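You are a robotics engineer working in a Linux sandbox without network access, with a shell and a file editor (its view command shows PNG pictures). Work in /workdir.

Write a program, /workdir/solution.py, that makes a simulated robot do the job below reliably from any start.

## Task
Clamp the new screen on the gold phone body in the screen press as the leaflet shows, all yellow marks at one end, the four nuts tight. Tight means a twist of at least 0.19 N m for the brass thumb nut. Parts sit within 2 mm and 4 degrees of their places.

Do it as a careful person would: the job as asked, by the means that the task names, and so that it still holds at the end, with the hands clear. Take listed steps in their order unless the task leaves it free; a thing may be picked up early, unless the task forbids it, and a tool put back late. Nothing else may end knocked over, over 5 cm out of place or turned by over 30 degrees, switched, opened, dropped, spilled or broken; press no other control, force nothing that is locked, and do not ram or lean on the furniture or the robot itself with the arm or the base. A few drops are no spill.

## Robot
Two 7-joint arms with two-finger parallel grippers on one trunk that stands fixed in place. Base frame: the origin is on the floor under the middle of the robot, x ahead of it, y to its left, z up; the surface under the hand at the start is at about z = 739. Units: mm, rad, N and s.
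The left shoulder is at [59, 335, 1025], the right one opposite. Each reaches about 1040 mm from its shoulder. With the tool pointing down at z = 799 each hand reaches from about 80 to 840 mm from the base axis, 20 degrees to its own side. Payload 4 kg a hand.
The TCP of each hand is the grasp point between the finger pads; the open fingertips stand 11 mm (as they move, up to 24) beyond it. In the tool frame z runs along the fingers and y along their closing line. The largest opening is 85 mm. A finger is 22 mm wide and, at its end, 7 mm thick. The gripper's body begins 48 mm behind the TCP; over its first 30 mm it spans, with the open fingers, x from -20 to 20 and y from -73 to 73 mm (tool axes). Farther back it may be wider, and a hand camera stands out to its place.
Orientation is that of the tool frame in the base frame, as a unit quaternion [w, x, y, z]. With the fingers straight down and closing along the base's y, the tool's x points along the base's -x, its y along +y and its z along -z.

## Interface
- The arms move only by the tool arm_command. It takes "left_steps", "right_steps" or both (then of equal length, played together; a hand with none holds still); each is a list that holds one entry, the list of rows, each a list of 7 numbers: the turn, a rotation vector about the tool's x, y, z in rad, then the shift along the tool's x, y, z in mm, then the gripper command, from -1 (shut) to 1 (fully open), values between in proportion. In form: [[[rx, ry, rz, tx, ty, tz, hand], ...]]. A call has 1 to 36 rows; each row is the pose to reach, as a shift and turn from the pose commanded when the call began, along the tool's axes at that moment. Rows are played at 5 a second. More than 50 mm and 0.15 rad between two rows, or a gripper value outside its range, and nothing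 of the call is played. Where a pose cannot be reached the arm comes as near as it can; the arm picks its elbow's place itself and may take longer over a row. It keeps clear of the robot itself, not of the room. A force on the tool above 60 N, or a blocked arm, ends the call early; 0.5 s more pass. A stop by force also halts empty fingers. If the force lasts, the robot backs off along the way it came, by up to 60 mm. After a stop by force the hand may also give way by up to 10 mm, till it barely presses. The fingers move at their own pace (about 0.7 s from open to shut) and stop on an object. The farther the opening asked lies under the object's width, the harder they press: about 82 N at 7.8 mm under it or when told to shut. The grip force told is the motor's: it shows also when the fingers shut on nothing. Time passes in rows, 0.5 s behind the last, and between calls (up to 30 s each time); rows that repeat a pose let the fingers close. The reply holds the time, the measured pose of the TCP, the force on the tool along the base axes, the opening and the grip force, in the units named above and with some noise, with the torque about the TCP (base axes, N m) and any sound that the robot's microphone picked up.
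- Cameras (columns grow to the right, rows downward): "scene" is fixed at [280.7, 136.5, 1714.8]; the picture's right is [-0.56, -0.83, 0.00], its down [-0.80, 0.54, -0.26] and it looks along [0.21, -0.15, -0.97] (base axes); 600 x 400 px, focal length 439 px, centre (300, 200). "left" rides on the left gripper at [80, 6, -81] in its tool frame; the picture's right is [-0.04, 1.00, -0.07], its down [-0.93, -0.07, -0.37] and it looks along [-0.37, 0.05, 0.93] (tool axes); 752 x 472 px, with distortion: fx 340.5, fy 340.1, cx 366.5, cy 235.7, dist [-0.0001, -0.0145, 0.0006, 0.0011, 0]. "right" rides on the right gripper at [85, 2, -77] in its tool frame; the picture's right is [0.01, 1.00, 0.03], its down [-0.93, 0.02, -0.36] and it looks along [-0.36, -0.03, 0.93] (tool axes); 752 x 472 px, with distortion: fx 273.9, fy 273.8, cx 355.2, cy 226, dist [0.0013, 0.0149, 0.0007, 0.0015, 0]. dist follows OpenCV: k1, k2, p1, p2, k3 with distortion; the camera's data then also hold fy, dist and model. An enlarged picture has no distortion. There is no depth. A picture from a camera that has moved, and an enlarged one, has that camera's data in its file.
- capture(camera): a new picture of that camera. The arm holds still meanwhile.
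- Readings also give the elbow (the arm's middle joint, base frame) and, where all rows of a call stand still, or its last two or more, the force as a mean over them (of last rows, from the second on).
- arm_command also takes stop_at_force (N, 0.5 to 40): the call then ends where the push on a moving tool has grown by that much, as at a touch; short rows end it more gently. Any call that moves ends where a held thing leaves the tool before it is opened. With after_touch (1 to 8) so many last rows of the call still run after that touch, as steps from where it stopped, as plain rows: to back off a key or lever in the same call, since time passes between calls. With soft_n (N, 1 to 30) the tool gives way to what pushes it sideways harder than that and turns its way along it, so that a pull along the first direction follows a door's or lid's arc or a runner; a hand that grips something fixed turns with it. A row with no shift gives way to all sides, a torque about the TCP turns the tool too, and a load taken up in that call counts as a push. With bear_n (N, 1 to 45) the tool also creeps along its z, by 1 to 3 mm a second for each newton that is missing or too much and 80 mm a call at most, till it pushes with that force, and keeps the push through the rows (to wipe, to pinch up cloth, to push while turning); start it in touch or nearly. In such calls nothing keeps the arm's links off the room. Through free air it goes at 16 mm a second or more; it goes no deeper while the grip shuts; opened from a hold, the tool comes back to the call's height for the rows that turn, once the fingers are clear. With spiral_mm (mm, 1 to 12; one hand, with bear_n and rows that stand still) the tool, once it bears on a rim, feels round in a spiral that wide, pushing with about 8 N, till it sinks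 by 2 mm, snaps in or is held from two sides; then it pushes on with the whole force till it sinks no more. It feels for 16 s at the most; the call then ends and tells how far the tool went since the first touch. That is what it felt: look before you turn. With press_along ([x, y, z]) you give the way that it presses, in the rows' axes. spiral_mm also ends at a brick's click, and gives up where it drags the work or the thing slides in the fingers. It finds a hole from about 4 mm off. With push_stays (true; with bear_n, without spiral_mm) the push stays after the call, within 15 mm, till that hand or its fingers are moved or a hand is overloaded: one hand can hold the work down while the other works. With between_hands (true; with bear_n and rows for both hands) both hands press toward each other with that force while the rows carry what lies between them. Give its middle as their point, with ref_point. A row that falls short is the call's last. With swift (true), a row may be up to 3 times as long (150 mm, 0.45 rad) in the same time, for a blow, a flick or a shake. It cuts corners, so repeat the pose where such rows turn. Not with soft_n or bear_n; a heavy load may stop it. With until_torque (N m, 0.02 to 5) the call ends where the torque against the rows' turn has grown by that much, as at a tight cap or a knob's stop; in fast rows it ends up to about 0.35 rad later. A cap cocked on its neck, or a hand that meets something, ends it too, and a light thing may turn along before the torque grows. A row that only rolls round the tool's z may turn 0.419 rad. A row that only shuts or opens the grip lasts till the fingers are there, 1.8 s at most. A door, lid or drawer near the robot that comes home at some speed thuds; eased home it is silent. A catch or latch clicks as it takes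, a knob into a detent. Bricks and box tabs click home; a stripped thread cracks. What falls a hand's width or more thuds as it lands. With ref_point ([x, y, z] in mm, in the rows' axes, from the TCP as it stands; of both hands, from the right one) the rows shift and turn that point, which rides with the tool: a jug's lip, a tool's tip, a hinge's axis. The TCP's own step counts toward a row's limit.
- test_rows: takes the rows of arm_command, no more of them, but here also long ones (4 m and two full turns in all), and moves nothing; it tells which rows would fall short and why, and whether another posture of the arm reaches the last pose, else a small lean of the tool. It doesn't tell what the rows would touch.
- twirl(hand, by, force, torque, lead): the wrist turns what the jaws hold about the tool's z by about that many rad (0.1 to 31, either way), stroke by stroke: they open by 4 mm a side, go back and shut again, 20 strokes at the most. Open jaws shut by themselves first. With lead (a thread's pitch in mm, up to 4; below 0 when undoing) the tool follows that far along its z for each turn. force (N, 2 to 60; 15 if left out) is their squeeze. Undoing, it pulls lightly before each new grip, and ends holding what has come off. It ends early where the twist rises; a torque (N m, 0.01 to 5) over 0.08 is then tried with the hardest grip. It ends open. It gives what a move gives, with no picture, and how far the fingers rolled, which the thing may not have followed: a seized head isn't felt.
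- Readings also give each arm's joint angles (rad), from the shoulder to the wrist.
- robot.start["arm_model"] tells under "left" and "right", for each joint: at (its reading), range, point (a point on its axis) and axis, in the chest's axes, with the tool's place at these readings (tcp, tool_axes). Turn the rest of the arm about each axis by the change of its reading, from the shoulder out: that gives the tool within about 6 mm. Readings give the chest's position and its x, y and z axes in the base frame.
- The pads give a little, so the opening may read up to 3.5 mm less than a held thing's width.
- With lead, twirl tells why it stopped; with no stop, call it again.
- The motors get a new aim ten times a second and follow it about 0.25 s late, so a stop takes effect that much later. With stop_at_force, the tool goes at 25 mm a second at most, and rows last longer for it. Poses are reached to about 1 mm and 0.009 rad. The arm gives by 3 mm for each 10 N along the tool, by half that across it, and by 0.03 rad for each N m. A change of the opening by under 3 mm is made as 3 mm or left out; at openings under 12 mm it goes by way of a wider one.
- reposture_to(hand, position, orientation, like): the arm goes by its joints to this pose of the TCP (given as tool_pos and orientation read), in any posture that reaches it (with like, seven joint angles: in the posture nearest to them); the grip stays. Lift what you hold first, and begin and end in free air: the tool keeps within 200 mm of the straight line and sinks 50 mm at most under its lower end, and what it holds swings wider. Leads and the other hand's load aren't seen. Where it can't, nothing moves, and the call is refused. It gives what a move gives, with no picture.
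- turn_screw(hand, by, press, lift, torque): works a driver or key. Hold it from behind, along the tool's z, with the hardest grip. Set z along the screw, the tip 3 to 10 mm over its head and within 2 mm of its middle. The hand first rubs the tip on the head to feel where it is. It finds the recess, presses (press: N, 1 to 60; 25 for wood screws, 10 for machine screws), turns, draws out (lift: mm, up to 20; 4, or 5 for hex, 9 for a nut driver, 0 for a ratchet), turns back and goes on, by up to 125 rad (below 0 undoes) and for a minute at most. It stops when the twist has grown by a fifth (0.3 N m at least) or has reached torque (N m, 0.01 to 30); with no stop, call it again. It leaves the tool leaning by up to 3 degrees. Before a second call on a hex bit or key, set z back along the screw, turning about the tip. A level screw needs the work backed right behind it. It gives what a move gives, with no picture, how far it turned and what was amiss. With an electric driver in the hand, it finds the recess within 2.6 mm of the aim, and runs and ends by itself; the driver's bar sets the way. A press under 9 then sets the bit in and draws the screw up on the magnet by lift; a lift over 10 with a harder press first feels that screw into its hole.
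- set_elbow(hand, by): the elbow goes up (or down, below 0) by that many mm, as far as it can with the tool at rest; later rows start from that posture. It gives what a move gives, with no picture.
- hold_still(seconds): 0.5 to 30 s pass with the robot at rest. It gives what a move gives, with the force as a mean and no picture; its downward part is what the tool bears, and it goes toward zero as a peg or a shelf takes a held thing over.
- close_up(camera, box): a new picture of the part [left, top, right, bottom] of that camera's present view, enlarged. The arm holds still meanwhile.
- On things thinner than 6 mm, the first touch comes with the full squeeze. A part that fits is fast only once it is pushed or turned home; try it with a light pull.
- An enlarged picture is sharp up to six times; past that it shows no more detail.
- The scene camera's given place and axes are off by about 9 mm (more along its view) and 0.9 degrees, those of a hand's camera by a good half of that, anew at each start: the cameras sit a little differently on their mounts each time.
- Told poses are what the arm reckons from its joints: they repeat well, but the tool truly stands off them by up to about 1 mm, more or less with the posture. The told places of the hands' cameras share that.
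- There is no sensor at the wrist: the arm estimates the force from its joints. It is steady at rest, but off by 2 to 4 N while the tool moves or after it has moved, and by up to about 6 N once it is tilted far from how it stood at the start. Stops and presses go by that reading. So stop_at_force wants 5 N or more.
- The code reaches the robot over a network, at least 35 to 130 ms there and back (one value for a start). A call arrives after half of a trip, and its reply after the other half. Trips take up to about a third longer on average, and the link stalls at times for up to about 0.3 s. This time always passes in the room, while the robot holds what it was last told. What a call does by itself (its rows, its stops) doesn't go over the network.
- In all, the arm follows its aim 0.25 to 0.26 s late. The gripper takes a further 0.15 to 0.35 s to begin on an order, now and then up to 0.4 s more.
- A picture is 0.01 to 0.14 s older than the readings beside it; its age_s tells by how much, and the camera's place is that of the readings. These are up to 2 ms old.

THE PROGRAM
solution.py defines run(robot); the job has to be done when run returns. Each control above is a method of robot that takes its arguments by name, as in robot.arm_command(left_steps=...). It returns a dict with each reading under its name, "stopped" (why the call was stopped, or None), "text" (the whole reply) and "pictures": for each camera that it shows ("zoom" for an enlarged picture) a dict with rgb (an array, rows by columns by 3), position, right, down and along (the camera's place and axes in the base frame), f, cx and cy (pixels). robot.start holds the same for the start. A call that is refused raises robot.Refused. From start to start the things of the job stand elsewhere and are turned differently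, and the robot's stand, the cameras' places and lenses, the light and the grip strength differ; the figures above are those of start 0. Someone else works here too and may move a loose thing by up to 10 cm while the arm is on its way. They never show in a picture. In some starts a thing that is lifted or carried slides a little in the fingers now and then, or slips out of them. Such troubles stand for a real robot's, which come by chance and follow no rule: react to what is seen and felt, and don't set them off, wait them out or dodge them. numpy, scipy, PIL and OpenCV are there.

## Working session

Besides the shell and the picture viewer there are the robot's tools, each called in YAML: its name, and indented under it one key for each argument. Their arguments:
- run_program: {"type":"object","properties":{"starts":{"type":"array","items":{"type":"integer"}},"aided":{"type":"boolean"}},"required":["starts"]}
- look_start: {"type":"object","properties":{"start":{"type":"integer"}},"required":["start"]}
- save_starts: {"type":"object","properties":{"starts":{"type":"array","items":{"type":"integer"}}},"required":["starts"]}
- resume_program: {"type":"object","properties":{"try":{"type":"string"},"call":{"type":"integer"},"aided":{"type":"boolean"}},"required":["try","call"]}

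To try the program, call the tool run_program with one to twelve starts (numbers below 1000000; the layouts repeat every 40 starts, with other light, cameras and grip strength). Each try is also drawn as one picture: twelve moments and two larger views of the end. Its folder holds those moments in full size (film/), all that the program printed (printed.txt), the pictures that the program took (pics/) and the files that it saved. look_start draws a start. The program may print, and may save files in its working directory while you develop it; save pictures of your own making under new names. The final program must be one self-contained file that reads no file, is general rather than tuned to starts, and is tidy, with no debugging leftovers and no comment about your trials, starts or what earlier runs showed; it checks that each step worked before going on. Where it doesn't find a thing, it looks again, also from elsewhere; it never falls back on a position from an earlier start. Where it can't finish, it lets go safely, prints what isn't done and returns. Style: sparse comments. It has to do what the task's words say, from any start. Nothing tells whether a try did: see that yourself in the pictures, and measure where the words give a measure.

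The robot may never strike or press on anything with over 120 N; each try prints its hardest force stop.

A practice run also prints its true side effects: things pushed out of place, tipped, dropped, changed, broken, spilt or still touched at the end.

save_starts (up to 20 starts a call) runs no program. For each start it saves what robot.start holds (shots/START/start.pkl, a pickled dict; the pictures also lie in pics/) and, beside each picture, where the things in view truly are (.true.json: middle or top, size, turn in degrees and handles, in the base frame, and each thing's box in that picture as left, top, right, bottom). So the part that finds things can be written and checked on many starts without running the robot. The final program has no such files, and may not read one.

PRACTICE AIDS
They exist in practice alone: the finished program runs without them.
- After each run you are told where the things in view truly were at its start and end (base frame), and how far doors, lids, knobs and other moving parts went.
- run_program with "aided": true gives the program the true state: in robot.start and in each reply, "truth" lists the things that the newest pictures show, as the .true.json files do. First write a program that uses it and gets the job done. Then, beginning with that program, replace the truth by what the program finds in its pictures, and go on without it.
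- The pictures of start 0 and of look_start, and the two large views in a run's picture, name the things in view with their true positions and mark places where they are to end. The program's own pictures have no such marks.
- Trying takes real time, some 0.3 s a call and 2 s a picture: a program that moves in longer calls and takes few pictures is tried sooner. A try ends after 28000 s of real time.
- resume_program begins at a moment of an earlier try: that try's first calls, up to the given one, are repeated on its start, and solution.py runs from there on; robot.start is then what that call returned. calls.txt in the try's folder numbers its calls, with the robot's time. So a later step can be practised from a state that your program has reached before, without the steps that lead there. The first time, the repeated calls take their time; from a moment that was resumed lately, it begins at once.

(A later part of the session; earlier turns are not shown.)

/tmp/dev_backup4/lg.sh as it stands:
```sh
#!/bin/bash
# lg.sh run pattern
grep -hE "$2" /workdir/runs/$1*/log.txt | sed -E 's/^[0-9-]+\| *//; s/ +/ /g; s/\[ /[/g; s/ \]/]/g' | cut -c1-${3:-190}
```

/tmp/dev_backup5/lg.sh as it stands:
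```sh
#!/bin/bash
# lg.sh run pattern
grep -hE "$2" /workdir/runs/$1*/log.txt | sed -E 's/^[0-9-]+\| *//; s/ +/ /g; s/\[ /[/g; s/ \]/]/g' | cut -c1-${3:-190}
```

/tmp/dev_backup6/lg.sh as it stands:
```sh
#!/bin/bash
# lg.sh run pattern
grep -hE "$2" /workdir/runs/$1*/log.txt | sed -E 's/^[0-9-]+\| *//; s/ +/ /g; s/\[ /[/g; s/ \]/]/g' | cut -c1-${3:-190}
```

run_program:
  starts: [3,12,15,6]
  aided: true

```text
start 3: the program ran to its end; ended at 1692 s after 702 calls; force stops 0; side effects: none; picture: runs/024_start3/film.png
truly, at the start (base frame, mm): green mould end middle [660.0, -2.0, 768.0], turned -175.0 degrees; blue clamp bar middle [558.0, 229.0, 768.0], turned -84.0 degrees; green mould end middle [652.0, -100.0, 768.0], turned -6.0 degrees; blue clamp bar middle [565.0, -326.0, 768.0], turned 91.0 degrees; gold phone body middle [612.0, -227.0, 767.0], turned 78.0 degrees; new white screen middle [612.0, 131.0, 765.0], turned -111.0 degrees; orange foam pad middle [524.0, -228.0, 764.0], turned -89.0 degrees; black pressure plate middle [507.0, 133.0, 768.0], turned -127.0 degrees; brass thumb nut middle [529.0, 278.0, 763.0], turned 151.0 degrees; brass thumb nut middle [574.0, 293.0, 763.0], turned -159.0 degrees; brass thumb nut middle [520.0, -370.0, 763.0], turned 110.0 degrees; brass thumb nut middle [605.0, -362.0, 763.0], turned 173.0 degrees; screen press middle [547.0, -49.0, 785.0], turned -89.0 degrees; grey job board middle [576.0, -48.0, 756.0], turned -89.0 degrees
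truly, at the end (base frame, mm): green mould end middle [546.0, -113.0, 782.0], turned -89.0 degrees; blue clamp bar middle [546.0, -83.0, 804.0], turned -89.0 degrees; green mould end middle [545.0, 14.0, 782.0], turned 91.0 degrees; blue clamp bar middle [546.0, -15.0, 804.0], turned 91.0 degrees; gold phone body middle [545.0, -49.0, 779.0], turned -90.0 degrees; new white screen middle [545.0, -50.0, 785.0], turned -89.0 degrees; orange foam pad middle [545.0, -50.0, 789.0], turned -90.0 degrees; black pressure plate middle [545.0, -50.0, 796.0], turned -89.0 degrees; brass thumb nut middle [496.0, -83.0, 815.0], turned 123.0 degrees; brass thumb nut middle [495.0, -16.0, 815.0], turned -26.0 degrees; brass thumb nut middle [596.0, -82.0, 815.0], turned -124.0 degrees; brass thumb nut middle [595.0, -15.0, 815.0], turned -115.0 degrees; blue contact plate middle [537.0, -505.0, 766.0], turned -107.0 degrees; test fixture middle [515.0, -643.0, 776.0], turned -107.0 degrees; green radio board middle [615.0, -530.0, 766.0], turned -107.0 degrees; beige job board middle [540.0, -651.0, 758.0], turned -107.0 degrees
Trying the mould again: dropped on purpose
Trying the mould again: dropped on purpose
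Trying the body again: dropped on purpose
Trying the screen again: dropped on purpose
Trying the foam again: dropped on purpose
Trying the foam again: it lies differently
Trying the foam again: it lies differently
Trying the foam again: it slipped out of the fingers
Trying the foam again: the right hand was stopped: stopped in row 3 (right hand): the held thing left the tool; the commanded pose is now the measured one
Trying the plate again: dropped on purpose
Trying the bar again: dropped on purpose
Trying the bar again: it is not where it was
Trying the bar again: dropped on purpose
Trying the nut again: dropped on purpose
Trying the nut again: dropped on purpose
Trying the nut again: dropped on purpose
Trying the nut again: it slipped out of the fingers
Trying the nut again: the fingers did not get hold
Trying the nut again: dropped on purpose
 702 1691.7 end: real 2972 cpu 358 retries 19

start 12: the program ran to its end; ended at 1911 s after 820 calls; force stops 0; side effects: none; picture: runs/024_start12/film.png
truly, at the start (base frame, mm): green mould end middle [666.0, 105.0, 755.0], turned -156.0 degrees; blue clamp bar middle [548.0, 294.0, 755.0], turned -74.0 degrees; green mould end middle [656.0, -24.0, 755.0], turned -1.0 degrees; blue clamp bar middle [585.0, -237.0, 755.0], turned 91.0 degrees; gold phone body middle [516.0, 197.0, 755.0], turned 93.0 degrees; new white screen middle [608.0, 203.0, 753.0], turned 103.0 degrees; orange foam pad middle [551.0, -148.0, 753.0], turned -85.0 degrees; black pressure plate middle [638.0, -140.0, 755.0], turned 70.0 degrees; brass thumb nut middle [496.0, 334.0, 750.0], turned 12.0 degrees; brass thumb nut middle [566.0, 351.0, 750.0], turned 173.0 degrees; brass thumb nut middle [555.0, -296.0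, 750.0], turned 148.0 degrees; brass thumb nut middle [654.0, -276.0, 750.0], turned -45.0 degrees; blue contact plate middle [582.0, -416.0, 754.0], turned -96.0 degrees; screen press middle [559.0, 26.0, 770.0], turned -85.0 degrees; grey job board middle [588.0, 29.0, 745.0], turned -85.0 degrees; green radio board middle [659.0, -424.0, 754.0], turned -96.0 degrees
truly, at the end (base frame, mm): green mould end middle [554.0, 83.0, 767.0], turned 95.0 degrees; blue clamp bar middle [561.0, -4.0, 787.0], turned -85.0 degrees; green mould end middle [564.0, -31.0, 767.0], turned -85.0 degrees; blue clamp bar middle [557.0, 56.0, 787.0], turned 95.0 degrees; gold phone body middle [559.0, 25.0, 765.0], turned -85.0 degrees; new white screen middle [559.0, 27.0, 770.0], turned -85.0 degrees; orange foam pad middle [558.0, 27.0, 774.0], turned -85.0 degrees; black pressure plate middle [559.0, 25.0, 780.0], turned 95.0 degrees; brass thumb nut middle [606.0, 0.0, 798.0], turned -157.0 degrees; brass thumb nut middle [517.0, -8.0, 798.0], turned -137.0 degrees; brass thumb nut middle [601.0, 60.0, 798.0], turned -156.0 degrees; brass thumb nut middle [512.0, 52.0, 798.0], turned -179.0 degrees; blue contact plate middle [582.0, -416.0, 754.0], turned -96.0 degrees; test fixture middle [588.0, -547.0, 763.0], turned -96.0 degrees; green radio board middle [659.0, -424.0, 754.0], turned -96.0 degrees; beige job board middle [611.0, -549.0, 746.0], turned -96.0 degrees
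Trying the mould again: dropped on purpose
Trying the mould again: dropped on purpose
Trying the body again: dropped on purpose
Trying the screen again: dropped on purpose
Trying the foam again: dropped on purpose
Trying the foam again: it does not go in
Trying the plate again: dropped on purpose
Trying the bar again: dropped on purpose
Trying the bar again: dropped on purpose
Trying the nut again: dropped on purpose
Trying the nut again: dropped on purpose
Trying the nut again: dropped on purpose
Trying the nut again: dropped on purpose
 820 1911.0 end: real 3325 cpu 357 retries 13

start 15: the program ran to its end; ended at 1991 s after 869 calls; force stops 0; side effects: none; picture: runs/024_start15/film.png
truly, at the start (base frame, mm): green mould end middle [737.0, -57.0, 767.0], turned -9.0 degrees; blue clamp bar middle [668.0, 193.0, 767.0], turned -95.0 degrees; green mould end middle [731.0, -150.0, 767.0], turned 175.0 degrees; blue clamp bar middle [621.0, -370.0, 767.0], turned -95.0 degrees; gold phone body middle [611.0, 83.0, 767.0], turned 76.0 degrees; new white screen middle [707.0, 92.0, 765.0], turned -77.0 degrees; orange foam pad middle [590.0, -267.0, 763.0], turned -95.0 degrees; black pressure plate middle [670.0, -276.0, 767.0], turned 102.0 degrees; brass thumb nut middle [621.0, 248.0, 762.0], turned 147.0 degrees; brass thumb nut middle [711.0, 233.0, 762.0], turned -164.0 degrees; brass thumb nut middle [596.0, -415.0, 762.0], turned 30.0 degrees; brass thumb nut middle [654.0, -442.0, 762.0], turned -142.0 degrees; screen press middle [630.0, -88.0, 782.0], turned -95.0 degrees; grey job board middle [659.0, -90.0, 757.0], turned -95.0 degrees; blue contact plate middle [574.0, -548.0, 766.0], turned -90.0 degrees; green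 radio board middle [653.0, -548.0, 766.0], turned -90.0 degrees
truly, at the end (base frame, mm): green mould end middle [625.0, -144.0, 779.0], turned -96.0 degrees; blue clamp bar middle [628.0, -116.0, 799.0], turned -96.0 degrees; green mould end middle [636.0, -29.0, 779.0], turned 84.0 degrees; blue clamp bar middle [633.0, -57.0, 799.0], turned -96.0 degrees; gold phone body middle [630.0, -87.0, 777.0], turned -96.0 degrees; new white screen middle [631.0, -86.0, 782.0], turned -96.0 degrees; orange foam pad middle [631.0, -86.0, 786.0], turned -96.0 degrees; black pressure plate middle [631.0, -85.0, 792.0], turned 84.0 degrees; brass thumb nut middle [582.0, -112.0, 810.0], turned 178.0 degrees; brass thumb nut middle [588.0, -52.0, 810.0], turned -170.0 degrees; brass thumb nut middle [672.0, -121.0, 810.0], turned -149.0 degrees; brass thumb nut middle [678.0, -61.0, 810.0], turned -96.0 degrees; blue contact plate middle [574.0, -548.0, 766.0], turned -90.0 degrees; green radio board middle [653.0, -548.0, 766.0], turned -90.0 degrees; test fixture middle [593.0, -682.0, 775.0], turned -90.0 degrees; beige job board middle [618.0, -682.0, 758.0], turned -90.0 degrees
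Trying the mould again: dropped on purpose
Trying the mould again: dropped on purpose
Trying the body again: dropped on purpose
Trying the screen again: dropped on purpose
Trying the foam again: dropped on purpose
Trying the foam again: it slipped out of the fingers
Trying the foam again: it slipped out of the fingers
Trying the foam again: it slipped out of the fingers
Trying the foam again: it is not where it was
Trying the foam again: it slipped out of the fingers
Trying the plate again: dropped on purpose
Trying the bar again: dropped on purpose
Trying the bar again: dropped on purpose
Trying the bar again: the fingers did not get hold
Trying the bar again: the fingers did not get hold
Trying the bar again: it slipped out of the fingers
Trying the bar again: the fingers did not get hold
Trying the nut again: dropped on purpose
Trying the nut again: dropped on purpose
Trying the nut again: dropped on purpose
Trying the nut again: dropped on purpose
 869 1990.7 end: real 3214 cpu 440 retries 21

start 6: the program ran to its end; ended at 402 s after 157 calls; force stops 0; side effects: pr end was dropped, not set down; picture: runs/024_start6/film.png
truly, at the start (base frame, mm): green mould end middle [659.0, 116.0, 756.0], turned 21.0 degrees; blue clamp bar middle [535.0, 329.0, 756.0], turned 96.0 degrees; green mould end middle [652.0, 16.0, 756.0], turned 1.0 degrees; blue clamp bar middle [582.0, -216.0, 756.0], turned 86.0 degrees; gold phone body middle [518.0, 234.0, 755.0], turned 80.0 degrees; new white screen middle [602.0, 232.0, 753.0], turned 94.0 degrees; orange foam pad middle [535.0, -122.0, 752.0], turned -86.0 degrees; black pressure plate middle [631.0, -125.0, 756.0], turned -101.0 degrees; brass thumb nut middle [494.0, 371.0, 751.0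], turned -158.0 degrees; brass thumb nut middle [562.0, 385.0, 751.0], turned 116.0 degrees; brass thumb nut middle [533.0, -255.0, 751.0], turned -11.0 degrees; brass thumb nut middle [637.0, -268.0, 751.0], turned -72.0 degrees; blue contact plate middle [536.0, -390.0, 754.0], turned -93.0 degrees; green radio board middle [613.0, -393.0, 753.0], turned -93.0 degrees; screen press middle [547.0, 55.0, 773.0], turned -86.0 degrees; grey job board middle [577.0, 57.0, 745.0], turned -86.0 degrees
truly, at the end (base frame, mm): green mould end middle [584.0, 161.0, 763.0], turned 89.0 degrees; blue clamp bar middle [535.0, 329.0, 756.0], turned 96.0 degrees; green mould end middle [542.0, 117.0, 769.0], turned 94.0 degrees; blue clamp bar middle [582.0, -216.0, 756.0], turned 86.0 degrees; gold phone body middle [518.0, 234.0, 755.0], turned 80.0 degrees; new white screen middle [597.0, 247.0, 753.0], turned 101.0 degrees; orange foam pad middle [535.0, -122.0, 752.0], turned -86.0 degrees; black pressure plate middle [631.0, -125.0, 756.0], turned -101.0 degrees; brass thumb nut middle [494.0, 371.0, 751.0], turned -158.0 degrees; brass thumb nut middle [562.0, 385.0, 751.0], turned 116.0 degrees; brass thumb nut middle [533.0, -255.0, 751.0], turned -11.0 degrees; brass thumb nut middle [637.0, -268.0, 751.0], turned -72.0 degrees; blue contact plate middle [536.0, -390.0, 754.0], turned -93.0 degrees; green radio board middle [613.0, -393.0, 753.0], turned -93.0 degrees; test fixture middle [549.0, -521.0, 763.0], turned -93.0 degrees; beige job board middle [573.0, -522.0, 746.0], turned -93.0 degrees
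Trying the mould again: dropped on purpose
Trying the mould again: dropped on purpose
Not done, as no mould was found. Still to fit: mould, body, screen, foam, plate, bar, bar, nut, nut, nut, nut.
 157  402.4 end: real 603 cpu 203 retries 2
```

```bash
cd /workdir && dev/lg.sh 024_start6 'DROP|RETRY|plan .* (left|right)|pushed|inspect|gripped|locate|down|found mould' 170 | tail -32 | sed -E 's/ \| tilt[^|]*\|//; s/\[[^]]*\] tilt/tilt/'; grep -E "close_up" runs/024_start6/calls.txt | tail -22 | cut -d' ' -f1 | xargs; python dev/rp.py 024_start6 3 $(grep -E "close_up" runs/024_start6/calls.txt | tail -12 | cut -d' ' -f1)
```

```text
17 27.7 found mould (47.3 113.4 7.5 y176.1 s0.1) 0.76 T[1.7 -0.9 0.4] yaw 1.0/90 tilt 0
34 56.3 found mould (-55.1 123.5 6.9 y-163.1 s0.1) 0.67 T[-0.8 0.2 0.5] yaw 21.0/111 tilt 0
34 56.3 plan mould ways_to_seat 3.4 left w 14/25 tilt -0 lean -0 roll 131 (-70.6 0.0 20.2 y-90.0 s0.0)
37 65.0 locate mould (-55.0 124.3 7.1 y-163.3 s0.1) 0.97 c1.00 [-0.31 -0.72 0.13] [-0.06 0.11 -0.21] T[0. 0.2 0.6] yaw 21.0/111 tilt 0
39 70.0 gripped mould 14.1 14.0 [-0.2 1.7 2.5] [-0.05 -0.61 0.66]
43 76.4 DROP mould (-68.6 63.0 94.9 y-154.3 s29.2)
43 76.4 RETRY mould dropped on purpose
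49 87.6 inspect mould (-68.6 63.0 94.9 y-154.3 s29.2) 3 0.77 (-116.8 108.3 -6.4 y-65.8 s90.0) T[0.6 -0.4 1.2] yaw -68.0/-152 tilt 90
49 87.6 plan mould ways_to_seat 3.5 left w 14/25 tilt -0 lean 0 roll 118 (-70.6 0.0 20.2 y-90.0 s0.0)
51 119.5 locate mould (47.4 111.1 7.3 y176.2 s0.1) 0.98 c1.00 [1.02 1.07 0.23] [-0.15 -0.01 0.74] T[0.6 0.1 0.6] yaw 1.0/90 tilt 0
53 124.5 gripped mould 14.1 14.0 [0.8 1.3 1.8] [-0.44 0.14 -0.4]
60 136.3 down mould [0.28 -0.5 -0.74] [-1. 1. 4.1]
63 139.0 locate mould (-70.5 0.5 20.1 y-89.9 s0.3) 0.98 c1.00 [-0.51 0.14 -0.33] [0.23 -0.19 0.06] T[0.8 0.1 0.7] yaw 94.0/-176 tilt 0
63 139.0 plan mould ways_to_tip 17.9 left w 77/85 tilt 42 lean 0 roll 48 (-169.8 -145.1 2.2 y-89.9 s9.9)
65 143.8 locate mould (-117.2 108.0 -6.8 y-65.8 s90.0) 1.00 c1.00 [0.15 -0.49 0.78] [-0.01 0.03 0.] T[0.1 0.2 0.7] yaw -72.0/-152 tilt 90
67 149.1 gripped mould 77.0 76.7 [-1.6 3. 1.8] [-0.4 0.18 -0.79]
71 155.0 DROP mould (-120.7 42.6 86.3 y-63.4 s93.1)
71 155.0 RETRY mould dropped on purpose
77 166.5 inspect mould (-120.7 42.6 86.3 y-63.4 s93.1) 3 0.70
111 245.0 inspect mould (-117.1 43.9 12.9 y-95.8 s0.1) 3 0.70
118 286.2 inspect mould (425.8 8.2 5.0 y-84.0 s0.0) 3 0.70
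149 345.9 inspect mould (-112.1 46.6 2.1 y-95.1 s0.1) 3 0.70
156 387.5 inspect mould (424.3 8.2 5.0 y-92.0 s0.0) 3 0.70
47 49 51 57 59 63 65 73 75 77 107 109 111 114 116 118 145 147 149 152 154 156
```

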